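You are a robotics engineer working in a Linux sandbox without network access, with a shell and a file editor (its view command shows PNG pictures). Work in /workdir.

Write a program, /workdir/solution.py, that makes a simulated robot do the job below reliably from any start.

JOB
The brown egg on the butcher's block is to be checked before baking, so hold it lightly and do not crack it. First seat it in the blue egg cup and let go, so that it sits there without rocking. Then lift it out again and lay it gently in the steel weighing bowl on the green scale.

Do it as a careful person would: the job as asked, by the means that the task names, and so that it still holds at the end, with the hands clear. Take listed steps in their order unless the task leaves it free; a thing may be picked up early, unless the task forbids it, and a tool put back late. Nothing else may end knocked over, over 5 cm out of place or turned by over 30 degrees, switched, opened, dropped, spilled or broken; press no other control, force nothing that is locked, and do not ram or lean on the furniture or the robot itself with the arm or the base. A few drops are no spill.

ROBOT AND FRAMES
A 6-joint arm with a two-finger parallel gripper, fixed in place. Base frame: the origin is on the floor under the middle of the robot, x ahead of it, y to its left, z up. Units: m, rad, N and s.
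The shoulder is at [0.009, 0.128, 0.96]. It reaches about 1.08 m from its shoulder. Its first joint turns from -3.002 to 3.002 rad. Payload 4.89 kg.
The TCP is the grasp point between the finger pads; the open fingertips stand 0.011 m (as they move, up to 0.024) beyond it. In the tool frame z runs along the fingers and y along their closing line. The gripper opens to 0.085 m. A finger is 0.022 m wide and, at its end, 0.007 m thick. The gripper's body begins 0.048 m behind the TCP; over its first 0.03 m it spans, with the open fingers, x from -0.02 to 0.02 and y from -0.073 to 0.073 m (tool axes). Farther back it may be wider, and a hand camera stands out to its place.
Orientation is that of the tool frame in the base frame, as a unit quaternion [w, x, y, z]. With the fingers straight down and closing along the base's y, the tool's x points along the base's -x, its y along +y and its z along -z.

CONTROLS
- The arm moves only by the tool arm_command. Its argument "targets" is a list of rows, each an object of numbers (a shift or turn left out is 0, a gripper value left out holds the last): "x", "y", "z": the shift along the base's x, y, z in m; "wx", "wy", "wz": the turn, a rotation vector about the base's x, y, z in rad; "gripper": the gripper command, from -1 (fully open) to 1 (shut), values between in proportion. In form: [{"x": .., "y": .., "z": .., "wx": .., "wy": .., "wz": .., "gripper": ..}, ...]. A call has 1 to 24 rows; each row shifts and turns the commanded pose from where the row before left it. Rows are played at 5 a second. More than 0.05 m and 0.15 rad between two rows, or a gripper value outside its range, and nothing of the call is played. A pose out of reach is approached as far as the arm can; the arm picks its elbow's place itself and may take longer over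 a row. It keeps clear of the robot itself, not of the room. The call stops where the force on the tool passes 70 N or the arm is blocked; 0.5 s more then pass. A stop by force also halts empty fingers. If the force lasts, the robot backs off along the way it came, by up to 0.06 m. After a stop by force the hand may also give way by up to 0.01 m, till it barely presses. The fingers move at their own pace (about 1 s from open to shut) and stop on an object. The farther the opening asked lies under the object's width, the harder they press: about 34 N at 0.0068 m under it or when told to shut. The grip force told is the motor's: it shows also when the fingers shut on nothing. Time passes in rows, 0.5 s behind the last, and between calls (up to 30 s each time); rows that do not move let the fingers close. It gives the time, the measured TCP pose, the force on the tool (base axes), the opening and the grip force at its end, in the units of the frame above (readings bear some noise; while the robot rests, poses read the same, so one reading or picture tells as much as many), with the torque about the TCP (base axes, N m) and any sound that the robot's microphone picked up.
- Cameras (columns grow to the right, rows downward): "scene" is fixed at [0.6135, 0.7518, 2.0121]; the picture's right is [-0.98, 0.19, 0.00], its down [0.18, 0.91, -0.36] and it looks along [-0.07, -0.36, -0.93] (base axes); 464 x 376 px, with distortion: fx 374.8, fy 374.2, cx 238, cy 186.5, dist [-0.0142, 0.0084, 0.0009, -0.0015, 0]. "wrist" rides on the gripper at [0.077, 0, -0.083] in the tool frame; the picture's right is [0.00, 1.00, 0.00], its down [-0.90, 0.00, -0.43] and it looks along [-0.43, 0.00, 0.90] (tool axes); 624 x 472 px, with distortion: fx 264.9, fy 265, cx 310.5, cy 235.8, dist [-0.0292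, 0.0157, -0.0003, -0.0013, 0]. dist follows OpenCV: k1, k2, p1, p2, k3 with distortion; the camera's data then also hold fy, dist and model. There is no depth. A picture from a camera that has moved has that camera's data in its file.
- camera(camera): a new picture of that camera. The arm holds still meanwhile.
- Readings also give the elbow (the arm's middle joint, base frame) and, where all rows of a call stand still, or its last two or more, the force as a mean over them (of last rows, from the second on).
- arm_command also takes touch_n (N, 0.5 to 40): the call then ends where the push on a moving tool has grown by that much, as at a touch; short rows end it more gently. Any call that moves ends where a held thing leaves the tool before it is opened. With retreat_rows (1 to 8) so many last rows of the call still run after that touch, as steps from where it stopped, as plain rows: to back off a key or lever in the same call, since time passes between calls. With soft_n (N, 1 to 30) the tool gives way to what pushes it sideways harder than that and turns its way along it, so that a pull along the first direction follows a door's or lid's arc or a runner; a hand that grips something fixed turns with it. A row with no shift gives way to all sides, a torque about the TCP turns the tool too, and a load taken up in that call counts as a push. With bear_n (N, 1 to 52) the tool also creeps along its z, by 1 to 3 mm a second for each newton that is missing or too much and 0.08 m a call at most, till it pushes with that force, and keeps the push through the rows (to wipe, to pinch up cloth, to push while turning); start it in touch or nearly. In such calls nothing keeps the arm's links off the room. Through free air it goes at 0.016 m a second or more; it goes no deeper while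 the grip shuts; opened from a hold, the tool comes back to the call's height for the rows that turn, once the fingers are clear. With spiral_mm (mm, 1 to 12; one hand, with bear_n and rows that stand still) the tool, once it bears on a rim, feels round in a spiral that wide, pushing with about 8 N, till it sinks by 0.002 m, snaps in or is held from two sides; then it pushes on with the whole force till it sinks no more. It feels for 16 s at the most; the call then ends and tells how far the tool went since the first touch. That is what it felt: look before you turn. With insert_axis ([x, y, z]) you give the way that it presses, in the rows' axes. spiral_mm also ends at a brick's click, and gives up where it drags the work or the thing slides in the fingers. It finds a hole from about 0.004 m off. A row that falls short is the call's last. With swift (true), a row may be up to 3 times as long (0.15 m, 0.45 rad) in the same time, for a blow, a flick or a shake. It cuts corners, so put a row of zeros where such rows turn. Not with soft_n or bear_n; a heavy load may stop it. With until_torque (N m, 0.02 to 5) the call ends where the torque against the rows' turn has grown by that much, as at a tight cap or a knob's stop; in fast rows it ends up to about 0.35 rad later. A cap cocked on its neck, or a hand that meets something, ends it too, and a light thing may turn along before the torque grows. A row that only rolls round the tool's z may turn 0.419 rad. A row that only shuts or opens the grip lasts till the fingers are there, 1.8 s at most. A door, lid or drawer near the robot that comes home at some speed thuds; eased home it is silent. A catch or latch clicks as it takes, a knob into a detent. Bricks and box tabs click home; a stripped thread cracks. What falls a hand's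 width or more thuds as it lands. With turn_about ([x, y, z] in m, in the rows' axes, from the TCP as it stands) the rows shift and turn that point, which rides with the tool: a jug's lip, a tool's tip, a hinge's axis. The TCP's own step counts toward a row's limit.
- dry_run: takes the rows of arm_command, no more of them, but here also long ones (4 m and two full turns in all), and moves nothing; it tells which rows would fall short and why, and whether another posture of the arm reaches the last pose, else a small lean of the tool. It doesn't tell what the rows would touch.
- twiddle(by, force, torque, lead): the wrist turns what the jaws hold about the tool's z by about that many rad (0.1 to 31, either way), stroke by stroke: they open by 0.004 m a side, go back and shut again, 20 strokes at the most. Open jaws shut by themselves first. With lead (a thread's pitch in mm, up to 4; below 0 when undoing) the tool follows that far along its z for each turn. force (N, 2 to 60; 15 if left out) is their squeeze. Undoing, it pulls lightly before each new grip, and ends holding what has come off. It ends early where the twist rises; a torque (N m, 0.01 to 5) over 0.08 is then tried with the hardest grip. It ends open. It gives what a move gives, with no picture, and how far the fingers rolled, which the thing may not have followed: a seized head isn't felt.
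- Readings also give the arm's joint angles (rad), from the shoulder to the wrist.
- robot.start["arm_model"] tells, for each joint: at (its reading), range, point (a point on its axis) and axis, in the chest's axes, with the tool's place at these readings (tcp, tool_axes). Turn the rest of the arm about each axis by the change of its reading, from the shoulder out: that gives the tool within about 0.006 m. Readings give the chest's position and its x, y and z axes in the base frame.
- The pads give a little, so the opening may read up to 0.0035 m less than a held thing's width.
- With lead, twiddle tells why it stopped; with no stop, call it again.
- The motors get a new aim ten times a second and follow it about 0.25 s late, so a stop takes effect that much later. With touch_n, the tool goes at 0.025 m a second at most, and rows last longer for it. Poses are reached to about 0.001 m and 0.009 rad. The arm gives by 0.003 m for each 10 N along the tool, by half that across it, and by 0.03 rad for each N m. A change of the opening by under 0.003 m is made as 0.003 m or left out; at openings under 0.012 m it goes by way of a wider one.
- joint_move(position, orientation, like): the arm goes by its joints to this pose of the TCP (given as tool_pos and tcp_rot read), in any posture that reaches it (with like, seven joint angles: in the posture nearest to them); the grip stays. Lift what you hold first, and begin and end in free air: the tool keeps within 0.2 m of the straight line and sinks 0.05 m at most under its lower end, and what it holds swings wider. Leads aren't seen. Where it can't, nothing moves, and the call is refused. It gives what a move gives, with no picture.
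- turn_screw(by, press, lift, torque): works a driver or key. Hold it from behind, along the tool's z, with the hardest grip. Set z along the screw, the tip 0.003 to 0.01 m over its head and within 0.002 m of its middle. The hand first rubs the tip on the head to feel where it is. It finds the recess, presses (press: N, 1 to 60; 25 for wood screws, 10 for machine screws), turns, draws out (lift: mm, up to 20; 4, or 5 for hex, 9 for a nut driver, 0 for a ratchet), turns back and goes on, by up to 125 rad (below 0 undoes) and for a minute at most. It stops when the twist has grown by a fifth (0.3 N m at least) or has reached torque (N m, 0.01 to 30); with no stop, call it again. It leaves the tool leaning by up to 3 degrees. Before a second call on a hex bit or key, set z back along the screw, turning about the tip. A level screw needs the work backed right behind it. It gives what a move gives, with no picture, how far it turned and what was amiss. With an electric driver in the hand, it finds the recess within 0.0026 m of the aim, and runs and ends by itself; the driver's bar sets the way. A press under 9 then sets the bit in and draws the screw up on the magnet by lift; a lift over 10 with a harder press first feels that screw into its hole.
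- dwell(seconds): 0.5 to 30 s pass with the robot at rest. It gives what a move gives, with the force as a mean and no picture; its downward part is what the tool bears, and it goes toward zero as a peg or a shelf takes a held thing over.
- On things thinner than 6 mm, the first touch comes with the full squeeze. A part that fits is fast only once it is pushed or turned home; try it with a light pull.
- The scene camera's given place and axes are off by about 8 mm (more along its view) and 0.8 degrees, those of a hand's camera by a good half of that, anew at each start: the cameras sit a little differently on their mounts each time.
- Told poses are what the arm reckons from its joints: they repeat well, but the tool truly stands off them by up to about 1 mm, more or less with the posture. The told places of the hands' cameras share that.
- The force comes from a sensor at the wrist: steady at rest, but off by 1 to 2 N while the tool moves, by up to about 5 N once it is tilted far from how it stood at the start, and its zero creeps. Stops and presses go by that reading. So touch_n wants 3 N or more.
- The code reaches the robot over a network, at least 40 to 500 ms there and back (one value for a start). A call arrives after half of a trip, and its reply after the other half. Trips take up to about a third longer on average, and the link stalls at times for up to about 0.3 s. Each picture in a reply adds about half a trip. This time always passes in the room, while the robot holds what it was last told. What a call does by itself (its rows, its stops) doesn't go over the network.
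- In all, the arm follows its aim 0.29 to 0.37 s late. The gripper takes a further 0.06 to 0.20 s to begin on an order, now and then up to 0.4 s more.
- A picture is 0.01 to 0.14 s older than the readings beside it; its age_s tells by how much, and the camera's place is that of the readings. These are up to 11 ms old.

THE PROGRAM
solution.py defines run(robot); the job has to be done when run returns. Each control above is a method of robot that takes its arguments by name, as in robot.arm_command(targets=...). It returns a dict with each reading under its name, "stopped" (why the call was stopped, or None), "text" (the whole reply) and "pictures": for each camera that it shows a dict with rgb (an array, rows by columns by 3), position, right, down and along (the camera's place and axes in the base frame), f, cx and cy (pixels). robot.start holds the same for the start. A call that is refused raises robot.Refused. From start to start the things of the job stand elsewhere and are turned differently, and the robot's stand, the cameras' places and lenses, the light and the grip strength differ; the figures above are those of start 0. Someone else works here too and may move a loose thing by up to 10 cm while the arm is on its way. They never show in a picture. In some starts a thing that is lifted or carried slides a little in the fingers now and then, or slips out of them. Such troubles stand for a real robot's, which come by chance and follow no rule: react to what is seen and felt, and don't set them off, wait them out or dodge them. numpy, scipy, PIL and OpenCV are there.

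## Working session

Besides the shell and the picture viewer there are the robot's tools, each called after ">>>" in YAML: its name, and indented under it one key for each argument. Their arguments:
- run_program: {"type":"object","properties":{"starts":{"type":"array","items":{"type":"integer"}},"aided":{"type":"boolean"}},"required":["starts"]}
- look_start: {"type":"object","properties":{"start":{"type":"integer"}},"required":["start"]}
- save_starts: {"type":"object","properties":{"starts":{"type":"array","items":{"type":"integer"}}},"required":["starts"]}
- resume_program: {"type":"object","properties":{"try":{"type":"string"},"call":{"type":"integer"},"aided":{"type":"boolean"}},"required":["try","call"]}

Start 0 reads:
time: 0.0
tool_pos: [0.3043, 0.2407, 1.3486]
tcp_rot: [0.0, -0.001, 1.0, 0.0]
wrist_force: [0.0, 0.0, 0.0]
moment: [0.0, 0.0, 0.0]
finger_gap: 0.0851
gripper_force: 0.2
joint angles: [0.375, -0.258, 0.0, 1.234, 0.976, 1.571, 0.375]
elbow: [-0.0438, -0.0332, 1.3709]
chest position: [-0.0, -0.0, 0.9599]
chest axes: [[1.0, 0.0004, 0.0], [-0.0004, 1.0, 0.0], [0.0, 0.0, 1.0]]
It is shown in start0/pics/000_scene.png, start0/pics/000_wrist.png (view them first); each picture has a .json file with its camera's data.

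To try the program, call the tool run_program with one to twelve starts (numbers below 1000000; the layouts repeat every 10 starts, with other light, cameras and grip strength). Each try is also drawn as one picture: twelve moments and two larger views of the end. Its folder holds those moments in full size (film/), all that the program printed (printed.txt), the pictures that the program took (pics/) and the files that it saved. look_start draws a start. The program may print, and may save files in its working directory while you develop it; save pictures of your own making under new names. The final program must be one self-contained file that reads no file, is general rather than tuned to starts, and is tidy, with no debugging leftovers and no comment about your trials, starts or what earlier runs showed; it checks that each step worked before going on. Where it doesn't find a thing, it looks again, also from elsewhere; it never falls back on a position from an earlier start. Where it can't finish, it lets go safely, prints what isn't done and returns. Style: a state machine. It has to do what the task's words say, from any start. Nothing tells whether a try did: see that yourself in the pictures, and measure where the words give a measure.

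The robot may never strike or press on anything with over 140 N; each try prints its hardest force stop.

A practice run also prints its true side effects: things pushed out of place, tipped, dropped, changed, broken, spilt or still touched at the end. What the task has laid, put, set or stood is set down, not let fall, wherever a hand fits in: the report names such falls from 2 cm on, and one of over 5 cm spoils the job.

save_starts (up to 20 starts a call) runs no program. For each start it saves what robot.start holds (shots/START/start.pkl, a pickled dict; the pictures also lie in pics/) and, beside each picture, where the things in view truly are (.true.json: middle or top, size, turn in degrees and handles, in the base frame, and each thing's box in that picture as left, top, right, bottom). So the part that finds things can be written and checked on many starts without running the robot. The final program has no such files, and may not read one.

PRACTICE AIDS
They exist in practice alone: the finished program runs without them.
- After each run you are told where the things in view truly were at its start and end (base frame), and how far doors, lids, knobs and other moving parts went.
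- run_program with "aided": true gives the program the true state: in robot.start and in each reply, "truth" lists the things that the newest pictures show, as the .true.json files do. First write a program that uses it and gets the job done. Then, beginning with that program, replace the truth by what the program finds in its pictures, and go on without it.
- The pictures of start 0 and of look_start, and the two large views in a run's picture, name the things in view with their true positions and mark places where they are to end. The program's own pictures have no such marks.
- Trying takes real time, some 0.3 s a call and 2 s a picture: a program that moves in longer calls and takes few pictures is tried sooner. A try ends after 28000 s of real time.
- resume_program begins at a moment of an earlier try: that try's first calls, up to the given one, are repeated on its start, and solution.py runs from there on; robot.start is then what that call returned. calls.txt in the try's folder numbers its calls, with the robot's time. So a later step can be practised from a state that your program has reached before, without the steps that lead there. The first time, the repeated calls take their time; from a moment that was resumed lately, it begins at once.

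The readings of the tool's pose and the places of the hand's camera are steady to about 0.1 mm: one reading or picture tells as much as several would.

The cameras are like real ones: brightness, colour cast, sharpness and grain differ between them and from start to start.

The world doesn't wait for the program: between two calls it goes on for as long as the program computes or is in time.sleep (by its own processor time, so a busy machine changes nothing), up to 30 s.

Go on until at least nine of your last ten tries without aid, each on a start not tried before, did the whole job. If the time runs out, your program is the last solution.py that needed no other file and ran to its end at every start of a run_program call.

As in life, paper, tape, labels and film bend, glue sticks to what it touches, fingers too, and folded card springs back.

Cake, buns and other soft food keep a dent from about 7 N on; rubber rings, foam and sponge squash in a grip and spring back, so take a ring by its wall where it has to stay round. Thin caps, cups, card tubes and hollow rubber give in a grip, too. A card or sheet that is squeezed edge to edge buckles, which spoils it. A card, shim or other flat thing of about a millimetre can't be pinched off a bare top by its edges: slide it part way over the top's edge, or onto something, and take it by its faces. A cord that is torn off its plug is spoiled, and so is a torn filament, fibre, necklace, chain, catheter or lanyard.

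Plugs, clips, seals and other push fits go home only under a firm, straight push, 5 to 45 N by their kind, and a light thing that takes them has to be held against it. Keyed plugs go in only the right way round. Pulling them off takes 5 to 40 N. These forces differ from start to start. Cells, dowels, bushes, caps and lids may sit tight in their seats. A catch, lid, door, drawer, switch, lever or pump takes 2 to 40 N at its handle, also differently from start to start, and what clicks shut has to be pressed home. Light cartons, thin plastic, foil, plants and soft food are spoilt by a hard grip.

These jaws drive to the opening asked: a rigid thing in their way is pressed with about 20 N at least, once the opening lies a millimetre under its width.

```bash
cd /workdir; ls -laR . | head -50; cat start0/pics/*.json; nproc; free -g; python3 -c "import cv2, scipy, numpy; print(cv2.__version__, scipy.__version__, numpy.__version__)"
```

```text
.:
total 16
drwxr-xr-x  4 agent agent 4096 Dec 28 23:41 .
drwxr-xr-x 22 root  root  4096 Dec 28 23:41 ..
drwxr-xr-x  2 agent agent 4096 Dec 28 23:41 pics
drwxr-xr-x  3 agent agent 4096 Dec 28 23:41 start0

./pics:
total 8
drwxr-xr-x 2 agent agent 4096 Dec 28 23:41 .
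drwxr-xr-x 4 agent agent 4096 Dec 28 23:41 ..

./start0:
total 12
drwxr-xr-x 3 agent agent 4096 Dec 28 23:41 .
drwxr-xr-x 4 agent agent 4096 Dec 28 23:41 ..
drwxr-xr-x 2 agent agent 4096 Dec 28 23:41 pics

./start0/pics:
total 652
drwxr-xr-x 2 agent agent   4096 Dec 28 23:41 .
drwxr-xr-x 3 agent agent   4096 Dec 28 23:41 ..
-rw-r--r-- 1 agent agent    277 Jan  1  1970 000_scene.json
-rw-r--r-- 1 agent agent 258062 Jan  1  1970 000_scene.png
-rw-r--r-- 1 agent agent    276 Jan  1  1970 000_wrist.json
-rw-r--r-- 1 agent agent 385891 Jan  1  1970 000_wrist.png
{"position": [0.6135, 0.7518, 2.0121], "right": [-0.9808, 0.1949, 0.0], "down": [0.1816, 0.9138, -0.3632], "along": [-0.0708, -0.3563, -0.9317], "f": 374.8, "cx": 238.0, "cy": 186.5, "fy": 374.2, "dist": [-0.0142, 0.0084, 0.0009, -0.0015, 0], "model": "radial", "age_s": 0.044}{"position": [0.2268, 0.2405, 1.4314], "right": [-0.0003, 1.0, -0.002], "down": [0.9024, 0.0011, 0.4308], "along": [0.4308, -0.0017, -0.9024], "f": 264.9, "cx": 310.5, "cy": 235.8, "fy": 265.0, "dist": [-0.0292, 0.0157, -0.0003, -0.0013, 0], "model": "radial", "age_s": 0.046}2
               total        used        free      shared  buff/cache   available
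Mem:               3           0           3           0           0           3
Swap:              0           0           0
4.12.0 1.16.1 2.3.5
```

View /workdir/start0/pics/000_scene.png

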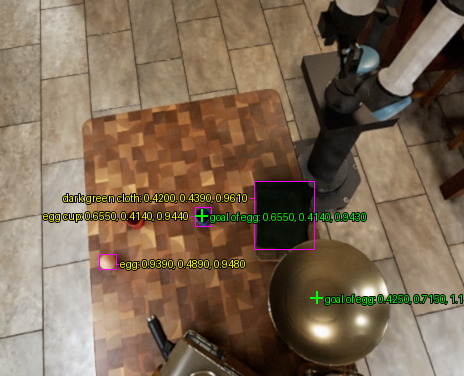

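View /workdir/start0/pics/000_wrist.png

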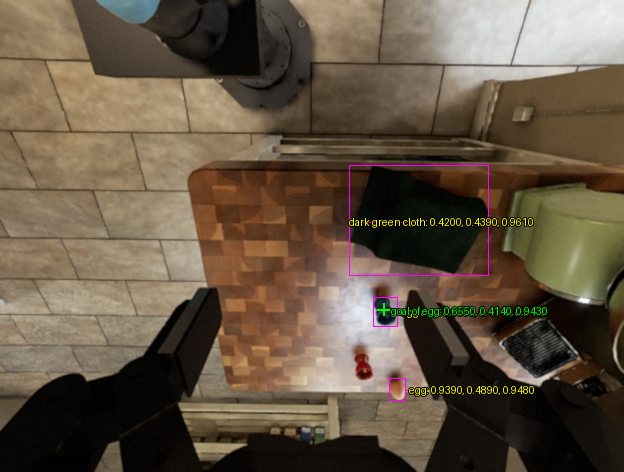

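>>> save_starts:
  starts: [0,1,2,3,4,5,6,7,8,9,10,11,12,13,14,15,16,17,18,19]

```text
shots/0: start.pkl, pics/000_scene.true.json, pics/000_wrist.true.json
shots/1: start.pkl, pics/000_scene.true.json, pics/000_wrist.true.json
shots/2: start.pkl, pics/000_scene.true.json, pics/000_wrist.true.json
shots/3: start.pkl, pics/000_scene.true.json, pics/000_wrist.true.json
shots/4: start.pkl, pics/000_scene.true.json, pics/000_wrist.true.json
shots/5: start.pkl, pics/000_scene.true.json, pics/000_wrist.true.json
shots/6: start.pkl, pics/000_scene.true.json, pics/000_wrist.true.json
shots/7: start.pkl, pics/000_scene.true.json, pics/000_wrist.true.json
shots/8: start.pkl, pics/000_scene.true.json, pics/000_wrist.true.json
shots/9: start.pkl, pics/000_scene.true.json, pics/000_wrist.true.json
shots/10: start.pkl, pics/000_scene.true.json, pics/000_wrist.true.json
shots/11: start.pkl, pics/000_scene.true.json, pics/000_wrist.true.json
shots/12: start.pkl, pics/000_scene.true.json, pics/000_wrist.true.json
shots/13: start.pkl, pics/000_scene.true.json, pics/000_wrist.true.json
shots/14: start.pkl, pics/000_scene.true.json, pics/000_wrist.true.json
shots/15: start.pkl, pics/000_scene.true.json, pics/000_wrist.true.json
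shots/16: start.pkl, pics/000_scene.true.json, pics/000_wrist.true.json
shots/17: start.pkl, pics/000_scene.true.json, pics/000_wrist.true.json
shots/18: start.pkl, pics/000_scene.true.json, pics/000_wrist.true.json
shots/19: start.pkl, pics/000_scene.true.json, pics/000_wrist.true.json
```

```bash
cd /workdir; ls -R shots/0; cat shots/0/pics/*.true.json; python3 -c "
import pickle
d=pickle.load(open('shots/0/start.pkl','rb'))
for k,v in d.items():
    if k=='pictures':
        for c,p in v.items():
            print(c,{a:(b if a!='rgb' else b.shape) for a,b in p.items()})
    else: print(k,':',v)
"
```

```text
shots/0:
pics
start.pkl

shots/0/pics:
000_scene.json
000_scene.png
000_scene.true.json
000_wrist.json
000_wrist.png
000_wrist.true.json
{"time_s": 0.0, "things": [{"name": "egg", "centre": [0.939, 0.489, 0.948], "size": [0.043, 0.043, 0.057], "yaw": -144.0, "tilt": 0, "foot_top_z": [0.92, 0.977], "box": [99, 254, 116, 269]}, {"name": "egg cup", "centre": [0.655, 0.414, 0.944], "size": [0.048, 0.047, 0.048], "yaw": 136.0, "tilt": 0, "foot_top_z": [0.92, 0.968], "box": [195, 207, 211, 226]}, {"name": "scale bowl", "top": [0.425, 0.715, 1.14], "size": [0.08, 0.08], "yaw": 98.0}, {"name": "dark green cloth", "centre": [0.42, 0.439, 0.961], "corners": [[0.32, 0.354, 0.926], [0.483, 0.322, 0.923], [0.526, 0.534, 0.975], [0.378, 0.564, 0.943]], "top_z": 0.978, "own_corners": [[0.483, 0.322, 0.923], [0.526, 0.534, 0.975], [0.378, 0.564, 0.943], [0.32, 0.354, 0.926]], "lies_open": 0.84, "box": [254, 181, 314, 249]}]}{"time_s": 0.0, "things": [{"name": "egg", "centre": [0.939, 0.489, 0.948], "size": [0.043, 0.043, 0.057], "yaw": -144.0, "tilt": 0, "foot_top_z": [0.92, 0.977], "box": [389, 378, 405, 400]}, {"name": "egg cup", "centre": [0.655, 0.414, 0.944], "size": [0.048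, 0.047, 0.048], "yaw": 136.0, "tilt": 0, "foot_top_z": [0.92, 0.968], "box": [373, 297, 397, 326]}, {"name": "scale bowl", "top": [0.425, 0.715, 1.14], "size": [0.08, 0.08], "yaw": 98.0}, {"name": "dark green cloth", "centre": [0.42, 0.439, 0.961], "corners": [[0.32, 0.354, 0.926], [0.483, 0.322, 0.923], [0.526, 0.534, 0.975], [0.378, 0.564, 0.943]], "top_z": 0.978, "own_corners": [[0.483, 0.322, 0.923], [0.526, 0.534, 0.975], [0.378, 0.564, 0.943], [0.32, 0.354, 0.926]], "lies_open": 0.84, "box": [349, 165, 488, 275]}]}stopped : None
text : time: 0.0
tool_pos: [0.3043, 0.2407, 1.3486]
tcp_rot: [0.0, -0.001, 1.0, 0.0]
wrist_force: [0.0, 0.0, 0.0]
moment: [0.0, 0.0, 0.0]
finger_gap: 0.0851
gripper_force: 0.2
joint angles: [0.375, -0.258, 0.0, 1.234, 0.976, 1.571, 0.375]
elbow: [-0.0438, -0.0332, 1.3709]
chest position: [-0.0, -0.0, 0.9599]
chest axes: [[1.0, 0.0004, 0.0], [-0.0004, 1.0, 0.0], [0.0, 0.0, 1.0]]
time : 0.0
tool_pos : [0.3043, 0.2407, 1.3486]
tcp_rot : [0.0, -0.001, 1.0, 0.0]
wrist_force : [0.0, 0.0, 0.0]
moment : [0.0, 0.0, 0.0]
finger_gap : 0.0851
gripper_force : 0.2
joint angles : [0.375, -0.258, 0.0, 1.234, 0.976, 1.571, 0.375]
elbow : [-0.0438, -0.0332, 1.3709]
chest position : [-0.0, -0.0, 0.9599]
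chest axes : [[1.0, 0.0004, 0.0], [-0.0004, 1.0, 0.0], [0.0, 0.0, 1.0]]
scene {'position': array([0.6135, 0.7518, 2.0121]), 'right': array([-0.9808,  0.1949,  0.    ]), 'down': array([ 0.1816,  0.9138, -0.3632]), 'along': array([-0.0708, -0.3563, -0.9317]), 'f': 374.8, 'cx': 238.0, 'cy': 186.5, 'fy': 374.2, 'dist': array([-0.0142,  0.0084,  0.0009, -0.0015,  0.    ]), 'model': 'radial', 'age_s': 0.044, 'rgb': (376, 464, 3)}
wrist {'position': array([0.2268, 0.2405, 1.4314]), 'right': array([-3.e-04,  1.e+00, -2.e-03]), 'down': array([0.9024, 0.0011, 0.4308]), 'along': array([ 0.4308, -0.0017, -0.9024]), 'f': 264.9, 'cx': 310.5, 'cy': 235.8, 'fy': 265.0, 'dist': array([-0.0292,  0.0157, -0.0003, -0.0013,  0.    ]), 'model': 'radial', 'age_s': 0.046, 'rgb': (472, 624, 3)}
arm_model : {'at': [0.37594, -0.25901, 0.0, 1.23412, 0.97546, 1.57115, 0.37525], 'range': [[-2.96706, 2.96706], [-1.65806, 1.95477], [0.0, 0.0], [0.03491, 2.86234], [-1.15192, 4.76475], [-2.96706, 2.96706], [-3.05433, 3.05433]], 'point': [[0.06, 0.0, 0.0], [0.0093, 0.1284, 0.0], [0.0093, 0.1284, 0.0], [-0.0438, -0.0335, 0.4108], [0.258, 0.0857, 0.6307], [0.2114, 0.2038, 0.6307], [0.3044, 0.2405, 0.5308]], 'axis': [[0.0, 0.0, 1.0], [-0.3672, 0.9302, 0.0], [0.0, 0.0, 0.0], [-0.3672, 0.9302, 0.0], [0.3672, -0.9302, 0.0], [-0.9302, -0.3672, -0.0002], [0.0003, -0.0003, -1.0]], 'slides': [False, False, False, False, False, False, False], 'tcp': [0.3045, 0.2405, 0.3887], 'tool_axes': [[-1.0, -0.0007, -0.0003], [-0.0007, 1.0, -0.0003], [0.0003, -0.0003, -1.0]]}
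```

```bash
cd /workdir; mkdir -p v; python3 -c "
import pickle,cv2,numpy as np
for cam in ['scene','wrist']:
  for b in (0,10):
    ims=[]
    for s in range(b,b+10):
        d=pickle.load(open(f'shots/{s}/start.pkl','rb'))
        im=d['pictures'][cam]['rgb'][:,:,::-1].copy()
        cv2.putText(im,str(s),(5,25),0,1,(0,255,255),2)
        ims.append(im)
    ims+= [ims[0]*0]*2
    cv2.imwrite(f'v/{cam}{b}.png',np.vstack([np.hstack(ims[i*3:i*3+3]) for i in range(4)]))
"
```

```text
(no output)
```

View /workdir/v/scene0.png

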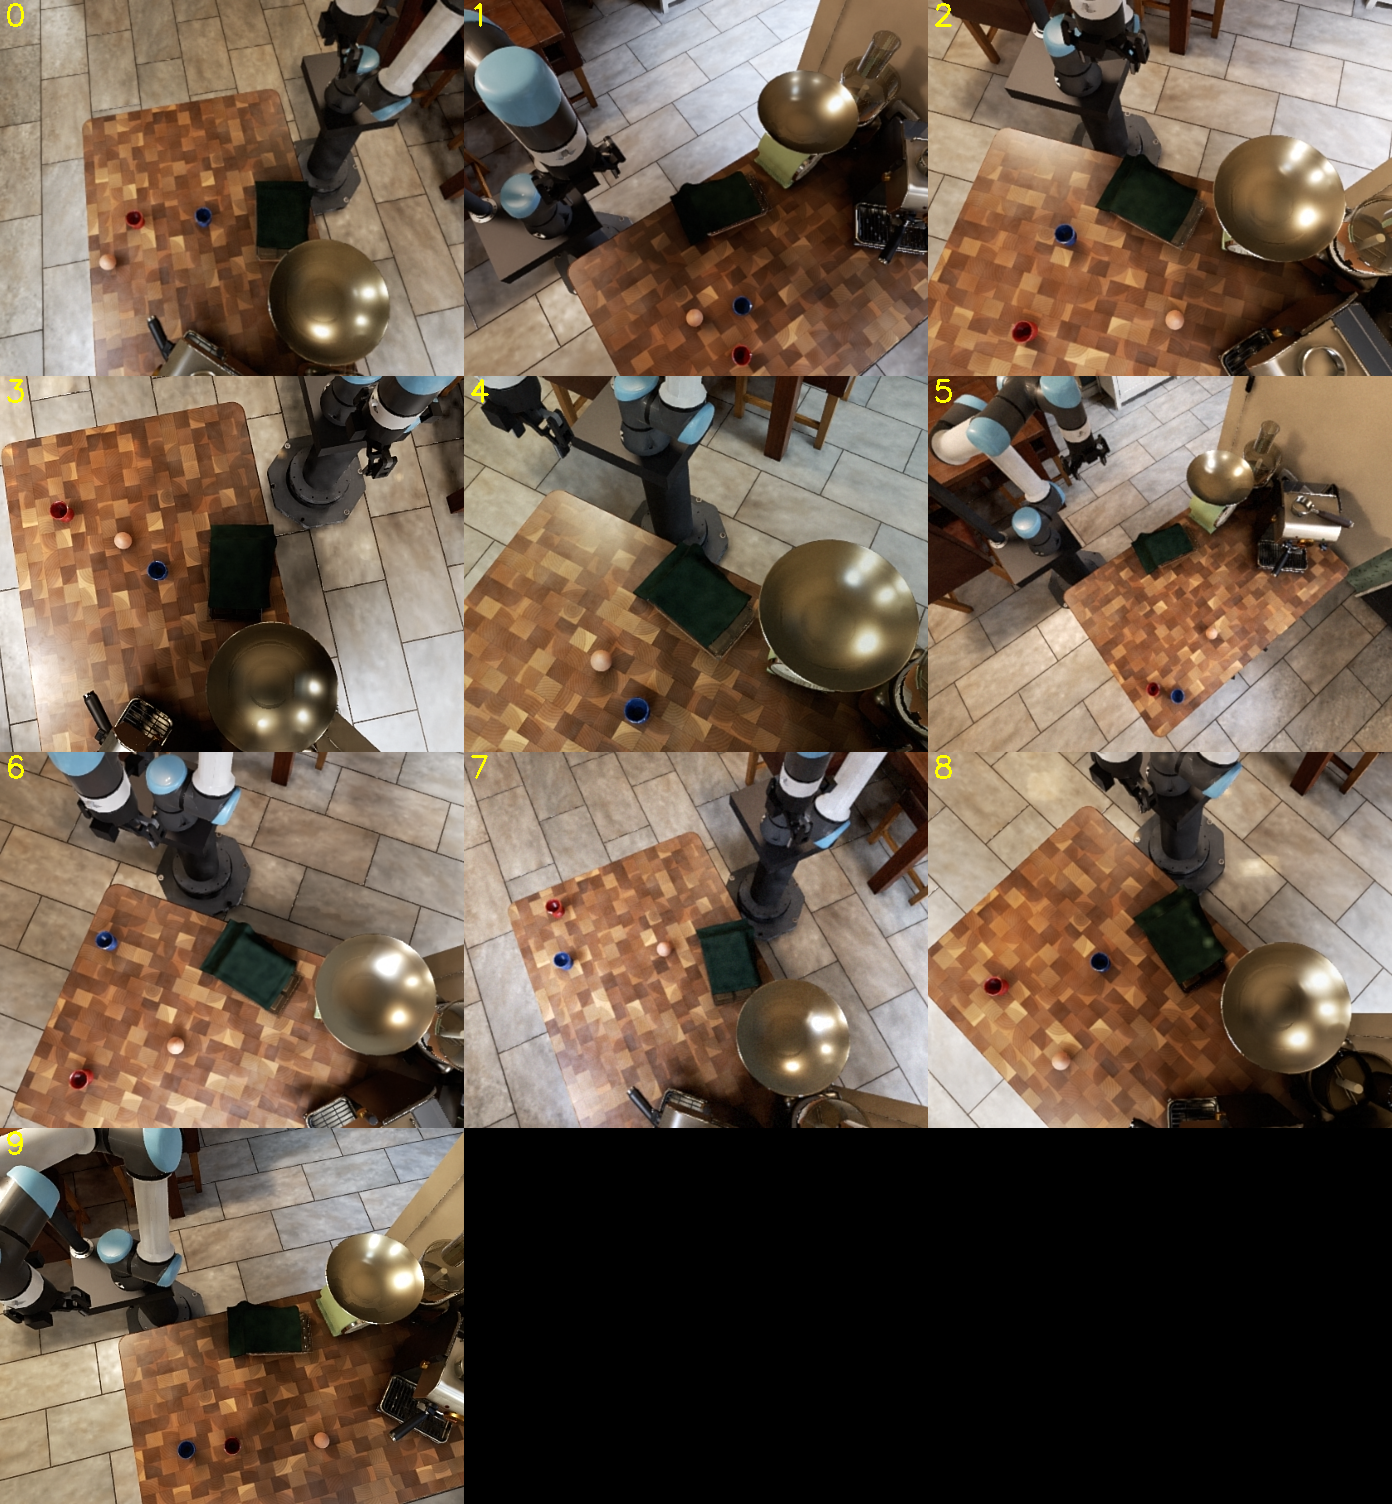

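View /workdir/v/wrist0.png

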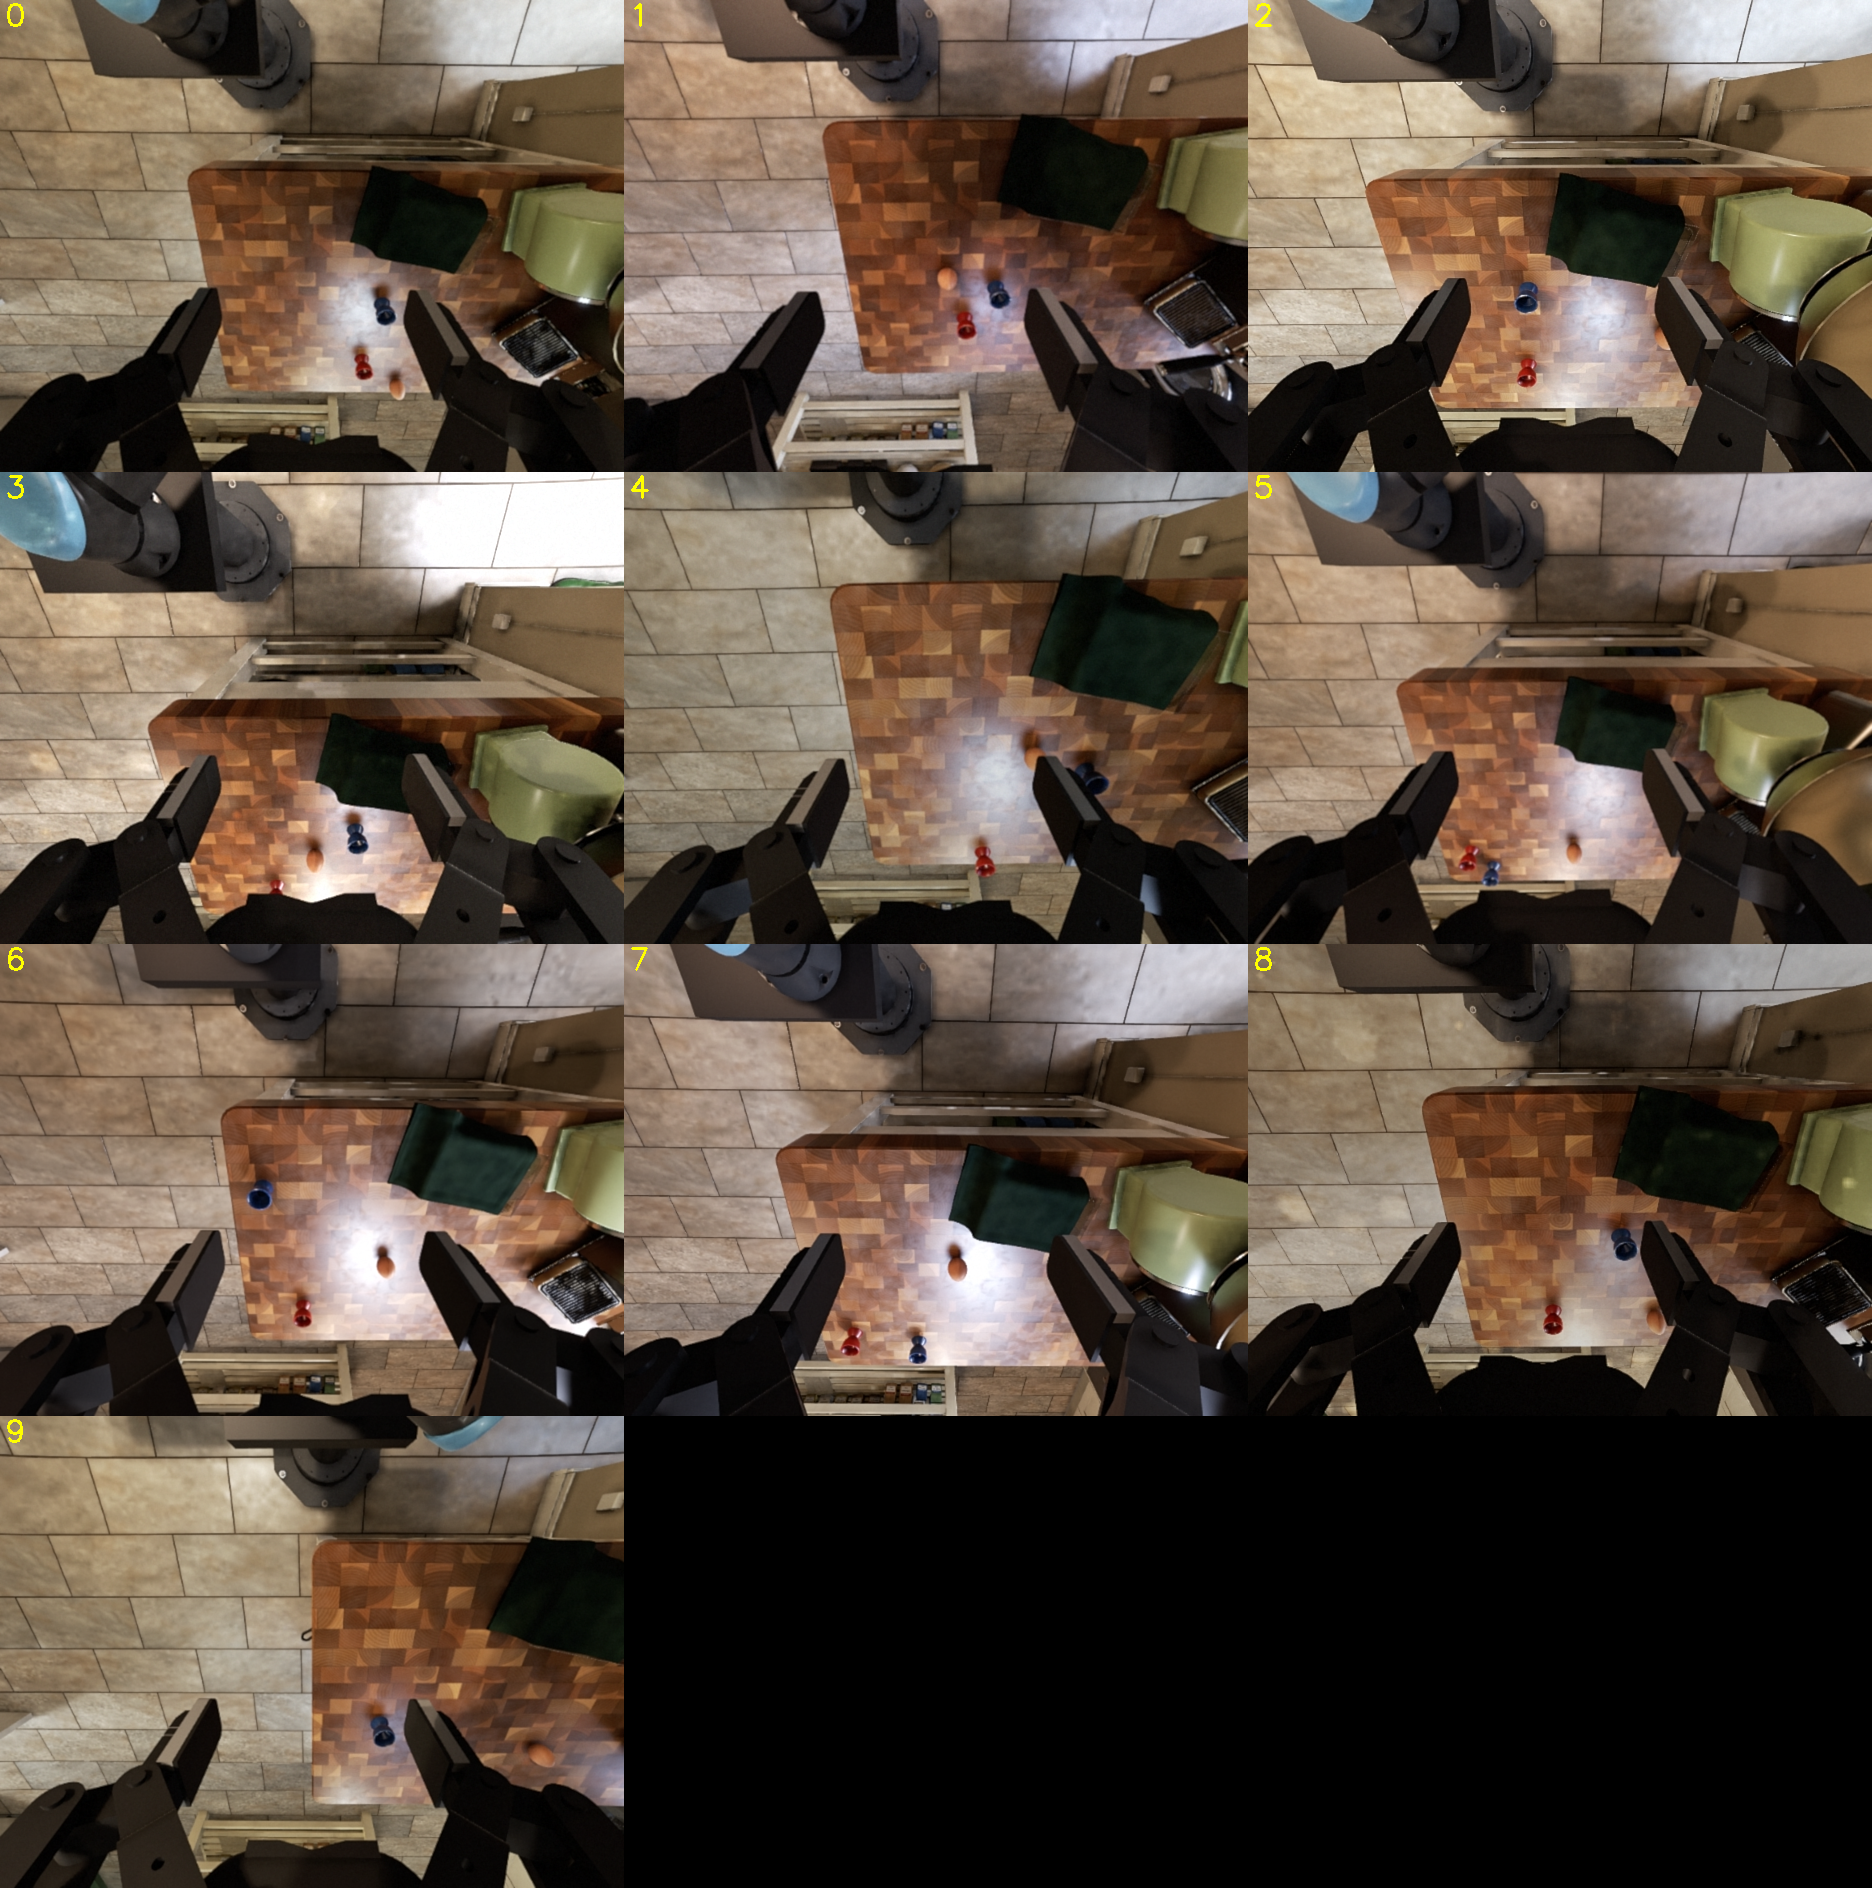

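```bash
cd /workdir; python3 -c "
import pickle,json,numpy as np
for s in range(20):
    d=pickle.load(open(f'shots/{s}/start.pkl','rb'))
    T={}
    for c in ['wrist','scene']:
        for t in json.load(open(f'shots/{s}/pics/000_{c}.true.json'))['things']: T[t['name']]=t
    print(s,d['tool_pos'],d['tcp_rot'],d['chest position'],d['pictures']['scene']['position'],d['pictures']['scene']['f'],d['pictures']['wrist']['f'])
    for n,t in T.items():
        print('    ',n,{k:v for k,v in t.items() if k in('centre','top','size','yaw','tilt','foot_top_z')})
"
```

```text
0 [0.3043, 0.2407, 1.3486] [0.0, -0.001, 1.0, 0.0] [-0.0, -0.0, 0.9599] [0.6135 0.7518 2.0121] 374.8 264.9
     egg {'centre': [0.939, 0.489, 0.948], 'size': [0.043, 0.043, 0.057], 'yaw': -144.0, 'tilt': 0, 'foot_top_z': [0.92, 0.977]}
     egg cup {'centre': [0.655, 0.414, 0.944], 'size': [0.048, 0.047, 0.048], 'yaw': 136.0, 'tilt': 0, 'foot_top_z': [0.92, 0.968]}
     scale bowl {'top': [0.425, 0.715, 1.14], 'size': [0.08, 0.08], 'yaw': 98.0}
     dark green cloth {'centre': [0.42, 0.439, 0.961]}
1 [0.3388, 0.189, 1.3583] [0.0, 0.0, 1.0, 0.001] [0.0, -0.0, 0.9599] [0.66   0.2145 1.9519] 364.5 264.9
     egg {'centre': [0.602, 0.223, 0.948], 'size': [0.043, 0.043, 0.057], 'yaw': -107.0, 'tilt': 0, 'foot_top_z': [0.92, 0.977]}
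     egg cup {'centre': [0.648, 0.34, 0.944], 'size': [0.048, 0.047, 0.048], 'yaw': 153.0, 'tilt': 0, 'foot_top_z': [0.92, 0.968]}
     scale bowl {'top': [0.375, 0.715, 1.14], 'size': [0.08, 0.08], 'yaw': 98.0}
2 [0.2946, 0.2521, 1.3037] [0.0, 0.001, 1.0, 0.0] [-0.0, 0.0001, 0.96] [0.6926 0.4743 1.9434] 407.7 264.9
     egg {'centre': [0.692, 0.492, 0.948], 'size': [0.043, 0.043, 0.057], 'yaw': -84.0, 'tilt': 0, 'foot_top_z': [0.92, 0.977]}
     egg cup {'centre': [0.574, 0.183, 0.944], 'size': [0.048, 0.047, 0.048], 'yaw': 39.0, 'tilt': 0, 'foot_top_z': [0.92, 0.968]}
     scale bowl {'top': [0.425, 0.615, 1.14], 'size': [0.08, 0.08], 'yaw': 98.0}
     dark green cloth {'centre': [0.42, 0.338, 0.961]}
     clear food box lid {'centre': [0.45, 0.385, 0.968], 'size': [0.2, 0.135, 0.008], 'yaw': 78.0, 'tilt': 0, 'foot_top_z': [0.964, 0.972]}
     steel weighing bowl {'centre': [0.425, 0.615, 1.172], 'size': [0.248, 0.242, 0.072], 'yaw': 98.0, 'tilt': 0, 'foot_top_z': [1.136, 1.208]}
     scale cradle {'centre': [0.425, 0.615, 1.136]}
     clear food box {'centre': [0.45, 0.385, 0.944], 'size': [0.19, 0.125, 0.048], 'yaw': 78.0, 'tilt': 0, 'foot_top_z': [0.92, 0.968]}
     flapjack {'centre': [0.434, 0.446, 0.937], 'size': [0.048, 0.047, 0.026], 'yaw': 81.0, 'tilt': 0, 'foot_top_z': [0.924, 0.95]}
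3 [0.2267, 0.3141, 1.2812] [0.0, 0.0, 1.0, -0.002] [-0.0, 0.0001, 0.9599] [0.5202 0.5718 2.0003] 426.8 264.9
     egg {'centre': [0.759, 0.323, 0.948], 'size': [0.043, 0.043, 0.057], 'yaw': -155.0, 'tilt': 0, 'foot_top_z': [0.92, 0.977]}
     egg cup {'centre': [0.684, 0.419, 0.944], 'size': [0.048, 0.047, 0.048], 'yaw': 78.0, 'tilt': 0, 'foot_top_z': [0.92, 0.968]}
     scale bowl {'top': [0.475, 0.715, 1.14], 'size': [0.08, 0.08], 'yaw': 98.0}
     dark green cloth {'centre': [0.47, 0.439, 0.961]}
     clear food box lid {'centre': [0.5, 0.485, 0.968], 'size': [0.2, 0.135, 0.008], 'yaw': 78.0, 'tilt': 0, 'foot_top_z': [0.964, 0.972]}
4 [0.4613, 0.111, 1.2813] [-0.001, 0.0, 1.0, 0.0] [0.0, -0.0001, 0.9601] [0.768  0.6001 1.9114] 465.9 264.9
     egg {'centre': [0.696, 0.301, 0.948], 'size': [0.043, 0.043, 0.057], 'yaw': -15.0, 'tilt': 0, 'foot_top_z': [0.92, 0.977]}
     egg cup {'centre': [0.745, 0.421, 0.944], 'size': [0.048, 0.047, 0.048], 'yaw': 82.0, 'tilt': 0, 'foot_top_z': [0.92, 0.968]}
     scale bowl {'top': [0.475, 0.665, 1.14], 'size': [0.08, 0.08], 'yaw': 98.0}
     dark green cloth {'centre': [0.47, 0.389, 0.961]}
5 [0.2733, 0.2761, 1.3471] [-0.001, -0.001, 1.0, 0.0] [0.0, 0.0001, 0.9601] [0.8676 0.0905 2.0755] 290.1 264.9
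     egg {'centre': [0.88, 0.326, 0.948], 'size': [0.043, 0.043, 0.057], 'yaw': 124.0, 'tilt': 0, 'foot_top_z': [0.92, 0.977]}
     egg cup {'centre': [0.971, 0.086, 0.944], 'size': [0.048, 0.047, 0.048], 'yaw': 76.0, 'tilt': 0, 'foot_top_z': [0.92, 0.968]}
     scale bowl {'top': [0.475, 0.665, 1.14], 'size': [0.08, 0.08], 'yaw': 98.0}
     dark green cloth {'centre': [0.47, 0.389, 0.961]}
6 [0.3697, 0.1181, 1.3391] [0.0, 0.0, 1.0, 0.0] [-0.0001, 0.0, 0.9598] [0.6065 0.4162 2.0589] 417.2 264.9
     egg {'centre': [0.741, 0.29, 0.948], 'size': [0.043, 0.043, 0.057], 'yaw': -38.0, 'tilt': 0, 'foot_top_z': [0.92, 0.977]}
     egg cup {'centre': [0.549, 0.013, 0.944], 'size': [0.048, 0.047, 0.048], 'yaw': 62.0, 'tilt': 0, 'foot_top_z': [0.92, 0.968]}
     scale bowl {'top': [0.475, 0.665, 1.14], 'size': [0.08, 0.08], 'yaw': 98.0}
7 [0.299, 0.2475, 1.3083] [0.0, 0.0, 1.0, 0.0] [-0.0002, 0.0001, 0.9598] [0.6764 0.6127 2.0643] 384.7 264.9
     egg {'centre': [0.646, 0.295, 0.948], 'size': [0.043, 0.043, 0.057], 'yaw': 112.0, 'tilt': 0, 'foot_top_z': [0.92, 0.977]}
     egg cup {'centre': [0.931, 0.205, 0.944], 'size': [0.048, 0.047, 0.048], 'yaw': -125.0, 'tilt': 0, 'foot_top_z': [0.92, 0.968]}
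     scale bowl {'top': [0.475, 0.665, 1.14], 'size': [0.08, 0.08], 'yaw': 98.0}
     dark green cloth {'centre': [0.47, 0.389, 0.961]}
     clear food box lid {'centre': [0.5, 0.435, 0.968], 'size': [0.2, 0.135, 0.008], 'yaw': 78.0, 'tilt': 0, 'foot_top_z': [0.964, 0.972]}
8 [0.3495, 0.1687, 1.2818] [0.0, 0.0, 1.0, 0.0] [-0.0, -0.0001, 0.9599] [0.5818 0.5079 2.013 ] 422.1 264.9
     egg {'centre': [0.861, 0.406, 0.948], 'size': [0.043, 0.043, 0.057], 'yaw': 80.0, 'tilt': 0, 'foot_top_z': [0.92, 0.977]}
     egg cup {'centre': [0.622, 0.302, 0.944], 'size': [0.048, 0.047, 0.048], 'yaw': 149.0, 'tilt': 0, 'foot_top_z': [0.92, 0.968]}
     scale bowl {'top': [0.425, 0.665, 1.14], 'size': [0.08, 0.08], 'yaw': 98.0}
     dark green cloth {'centre': [0.42, 0.388, 0.961]}
     clear food box lid {'centre': [0.45, 0.435, 0.968], 'size': [0.2, 0.135, 0.008], 'yaw': 78.0, 'tilt': 0, 'foot_top_z': [0.964, 0.972]}
9 [0.3839, -0.0578, 1.3071] [0.0, -0.001, 1.0, 0.0] [-0.0001, 0.0001, 0.9601] [0.6906 0.2384 2.0236] 357.0 264.9
     egg {'centre': [0.783, 0.471, 0.948], 'size': [0.043, 0.043, 0.057], 'yaw': -25.0, 'tilt': 0, 'foot_top_z': [0.92, 0.977]}
     egg cup {'centre': [0.713, 0.094, 0.944], 'size': [0.048, 0.047, 0.048], 'yaw': 31.0, 'tilt': 0, 'foot_top_z': [0.92, 0.968]}
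     scale bowl {'top': [0.425, 0.665, 1.14], 'size': [0.08, 0.08], 'yaw': 98.0}
10 [0.2327, 0.3105, 1.3572] [0.0, -0.001, 1.0, 0.0] [0.0001, -0.0001, 0.9601] [0.8134 0.7527 2.0135] 389.2 264.9
     egg {'centre': [0.939, 0.489, 0.948], 'size': [0.043, 0.043, 0.057], 'yaw': -144.0, 'tilt': 0, 'foot_top_z': [0.92, 0.977]}
     egg cup {'centre': [0.655, 0.414, 0.944], 'size': [0.048, 0.047, 0.048], 'yaw': 136.0, 'tilt': 0, 'foot_top_z': [0.92, 0.968]}
     scale bowl {'top': [0.425, 0.715, 1.14], 'size': [0.08, 0.08], 'yaw': 98.0}
11 [0.1212, 0.3684, 1.2821] [0.0, -0.001, 1.0, 0.001] [-0.0001, 0.0002, 0.9601] [0.5854 0.3481 1.9838] 386.1 264.9
     egg {'centre': [0.602, 0.223, 0.948], 'size': [0.043, 0.043, 0.057], 'yaw': -107.0, 'tilt': 0, 'foot_top_z': [0.92, 0.977]}
     egg cup {'centre': [0.648, 0.34, 0.944], 'size': [0.048, 0.047, 0.048], 'yaw': 153.0, 'tilt': 0, 'foot_top_z': [0.92, 0.968]}
     scale bowl {'top': [0.375, 0.715, 1.14], 'size': [0.08, 0.08], 'yaw': 98.0}
     dark green cloth {'centre': [0.37, 0.439, 0.961]}
     clear food box lid {'centre': [0.4, 0.485, 0.968], 'size': [0.2, 0.135, 0.008], 'yaw': 78.0, 'tilt': 0, 'foot_top_z': [0.964, 0.972]}
     steel weighing bowl {'centre': [0.375, 0.715, 1.172], 'size': [0.248, 0.242, 0.072], 'yaw': 98.0, 'tilt': 0, 'foot_top_z': [1.136, 1.208]}
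12 [0.1463, 0.359, 1.334] [0.0, 0.0, 1.0, 0.0] [-0.0001, 0.0001, 0.9602] [0.7391 0.2401 1.9264] 415.5 264.9
     egg {'centre': [0.692, 0.492, 0.948], 'size': [0.043, 0.043, 0.057], 'yaw': -84.0, 'tilt': 0, 'foot_top_z': [0.92, 0.977]}
     egg cup {'centre': [0.574, 0.183, 0.944], 'size': [0.048, 0.047, 0.048], 'yaw': 39.0, 'tilt': 0, 'foot_top_z': [0.92, 0.968]}
     scale bowl {'top': [0.425, 0.615, 1.14], 'size': [0.08, 0.08], 'yaw': 98.0}
     steel weighing bowl {'centre': [0.425, 0.615, 1.172], 'size': [0.248, 0.242, 0.072], 'yaw': 98.0, 'tilt': 0, 'foot_top_z': [1.136, 1.208]}
     scale cradle {'centre': [0.425, 0.615, 1.136]}
13 [0.0965, 0.3759, 1.3242] [0.0, 0.0, 1.0, 0.0] [0.0001, -0.0002, 0.96] [0.6176 0.627  2.0271] 451.5 264.9
     egg {'centre': [0.759, 0.323, 0.948], 'size': [0.043, 0.043, 0.057], 'yaw': -155.0, 'tilt': 0, 'foot_top_z': [0.92, 0.977]}
     egg cup {'centre': [0.684, 0.419, 0.944], 'size': [0.048, 0.047, 0.048], 'yaw': 78.0, 'tilt': 0, 'foot_top_z': [0.92, 0.968]}
     scale bowl {'top': [0.475, 0.715, 1.14], 'size': [0.08, 0.08], 'yaw': 98.0}
14 [0.2477, 0.298, 1.3228] [0.0, 0.001, 1.0, 0.001] [-0.0001, -0.0001, 0.9601] [0.5972 0.4832 1.9567] 396.2 264.9
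     egg {'centre': [0.696, 0.301, 0.948], 'size': [0.043, 0.043, 0.057], 'yaw': -15.0, 'tilt': 0, 'foot_top_z': [0.92, 0.977]}
     egg cup {'centre': [0.745, 0.421, 0.944], 'size': [0.048, 0.047, 0.048], 'yaw': 82.0, 'tilt': 0, 'foot_top_z': [0.92, 0.968]}
     scale bowl {'top': [0.475, 0.665, 1.14], 'size': [0.08, 0.08], 'yaw': 98.0}
     dark green cloth {'centre': [0.47, 0.389, 0.961]}
15 [0.2146, 0.3233, 1.2821] [0.0, 0.0, 1.0, 0.0] [-0.0, -0.0002, 0.9599] [0.6599 0.2405 2.1479] 321.9 264.9
     egg {'centre': [0.88, 0.326, 0.948], 'size': [0.043, 0.043, 0.057], 'yaw': 124.0, 'tilt': 0, 'foot_top_z': [0.92, 0.977]}
     egg cup {'centre': [0.971, 0.086, 0.944], 'size': [0.048, 0.047, 0.048], 'yaw': 76.0, 'tilt': 0, 'foot_top_z': [0.92, 0.968]}
     scale bowl {'top': [0.475, 0.665, 1.14], 'size': [0.08, 0.08], 'yaw': 98.0}
     dark green cloth {'centre': [0.47, 0.388, 0.961]}
     clear food box lid {'centre': [0.5, 0.435, 0.968], 'size': [0.2, 0.135, 0.008], 'yaw': 78.0, 'tilt': 0, 'foot_top_z': [0.964, 0.972]}
     steel weighing bowl {'centre': [0.475, 0.665, 1.172], 'size': [0.248, 0.242, 0.072], 'yaw': 98.0, 'tilt': 0, 'foot_top_z': [1.136, 1.208]}
16 [0.3767, 0.0929, 1.3454] [0.0, 0.0, 1.0, 0.0] [0.0001, 0.0001, 0.9601] [0.7417 0.37   2.0387] 360.8 264.9
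     egg {'centre': [0.741, 0.29, 0.948], 'size': [0.043, 0.043, 0.057], 'yaw': -38.0, 'tilt': 0, 'foot_top_z': [0.92, 0.977]}
     egg cup {'centre': [0.549, 0.013, 0.944], 'size': [0.048, 0.047, 0.048], 'yaw': 62.0, 'tilt': 0, 'foot_top_z': [0.92, 0.968]}
     scale bowl {'top': [0.475, 0.665, 1.14], 'size': [0.08, 0.08], 'yaw': 98.0}
17 [0.4681, -0.0774, 1.2819] [0.0, -0.001, 1.0, 0.0] [-0.0001, -0.0001, 0.9599] [0.7572 0.6357 2.0108] 374.8 264.9
     egg {'centre': [0.646, 0.295, 0.948], 'size': [0.043, 0.043, 0.057], 'yaw': 112.0, 'tilt': 0, 'foot_top_z': [0.92, 0.977]}
     egg cup {'centre': [0.931, 0.205, 0.944], 'size': [0.048, 0.047, 0.048], 'yaw': -125.0, 'tilt': 0, 'foot_top_z': [0.92, 0.968]}
     scale bowl {'top': [0.475, 0.665, 1.14], 'size': [0.08, 0.08], 'yaw': 98.0}
18 [0.3814, 0.0725, 1.303] [0.0, -0.001, 1.0, 0.0] [0.0001, -0.0001, 0.9601] [0.654  0.6585 1.9757] 413.1 264.9
     egg {'centre': [0.861, 0.406, 0.948], 'size': [0.043, 0.043, 0.057], 'yaw': 80.0, 'tilt': 0, 'foot_top_z': [0.92, 0.977]}
     egg cup {'centre': [0.622, 0.302, 0.944], 'size': [0.048, 0.047, 0.048], 'yaw': 149.0, 'tilt': 0, 'foot_top_z': [0.92, 0.968]}
     scale bowl {'top': [0.425, 0.665, 1.14], 'size': [0.08, 0.08], 'yaw': 98.0}
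19 [0.1344, 0.3639, 1.3326] [0.0, 0.0, 1.0, 0.0] [0.0002, 0.0002, 0.9601] [0.7683 0.3039 2.0128] 366.2 264.9
     egg {'centre': [0.783, 0.471, 0.948], 'size': [0.043, 0.043, 0.057], 'yaw': -25.0, 'tilt': 0, 'foot_top_z': [0.92, 0.977]}
     egg cup {'centre': [0.713, 0.094, 0.944], 'size': [0.048, 0.047, 0.048], 'yaw': 31.0, 'tilt': 0, 'foot_top_z': [0.92, 0.968]}
     scale bowl {'top': [0.425, 0.665, 1.14], 'size': [0.08, 0.08], 'yaw': 98.0}
     steel weighing bowl {'centre': [0.425, 0.665, 1.172], 'size': [0.248, 0.242, 0.072], 'yaw': 98.0, 'tilt': 0, 'foot_top_z': [1.136, 1.208]}
```

```bash
cd /workdir; python3 -c "
import pickle,cv2,numpy as np,json
rows=[]
for cam in ['scene','wrist']:
 for name in ['egg','egg cup']:
  for b in (0,10):
    ims=[]
    for s in range(b,b+10):
        d=pickle.load(open(f'shots/{s}/start.pkl','rb'))
        im=d['pictures'][cam]['rgb'][:,:,::-1].copy()
        T={t['name']:t for t in json.load(open(f'shots/{s}/pics/000_{cam}.true.json'))['things']}
        if name in T and 'box' in T[name]:
            l,t,r,bb=T[name]['box']
            c=cv2.getRectSubPix(im,(48,48),((l+r)/2,(t+bb)/2))
            c=cv2.resize(c,(144,144),interpolation=cv2.INTER_CUBIC)
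        else: c=np.zeros((144,144,3),np.uint8)
        cv2.putText(c,str(s),(2,14),0,.5,(0,255,255),1)
        ims.append(c)
    rows.append(np.hstack(ims))
cv2.imwrite('v/z.png',np.vstack(rows))
"
```

```text
(no output)
```

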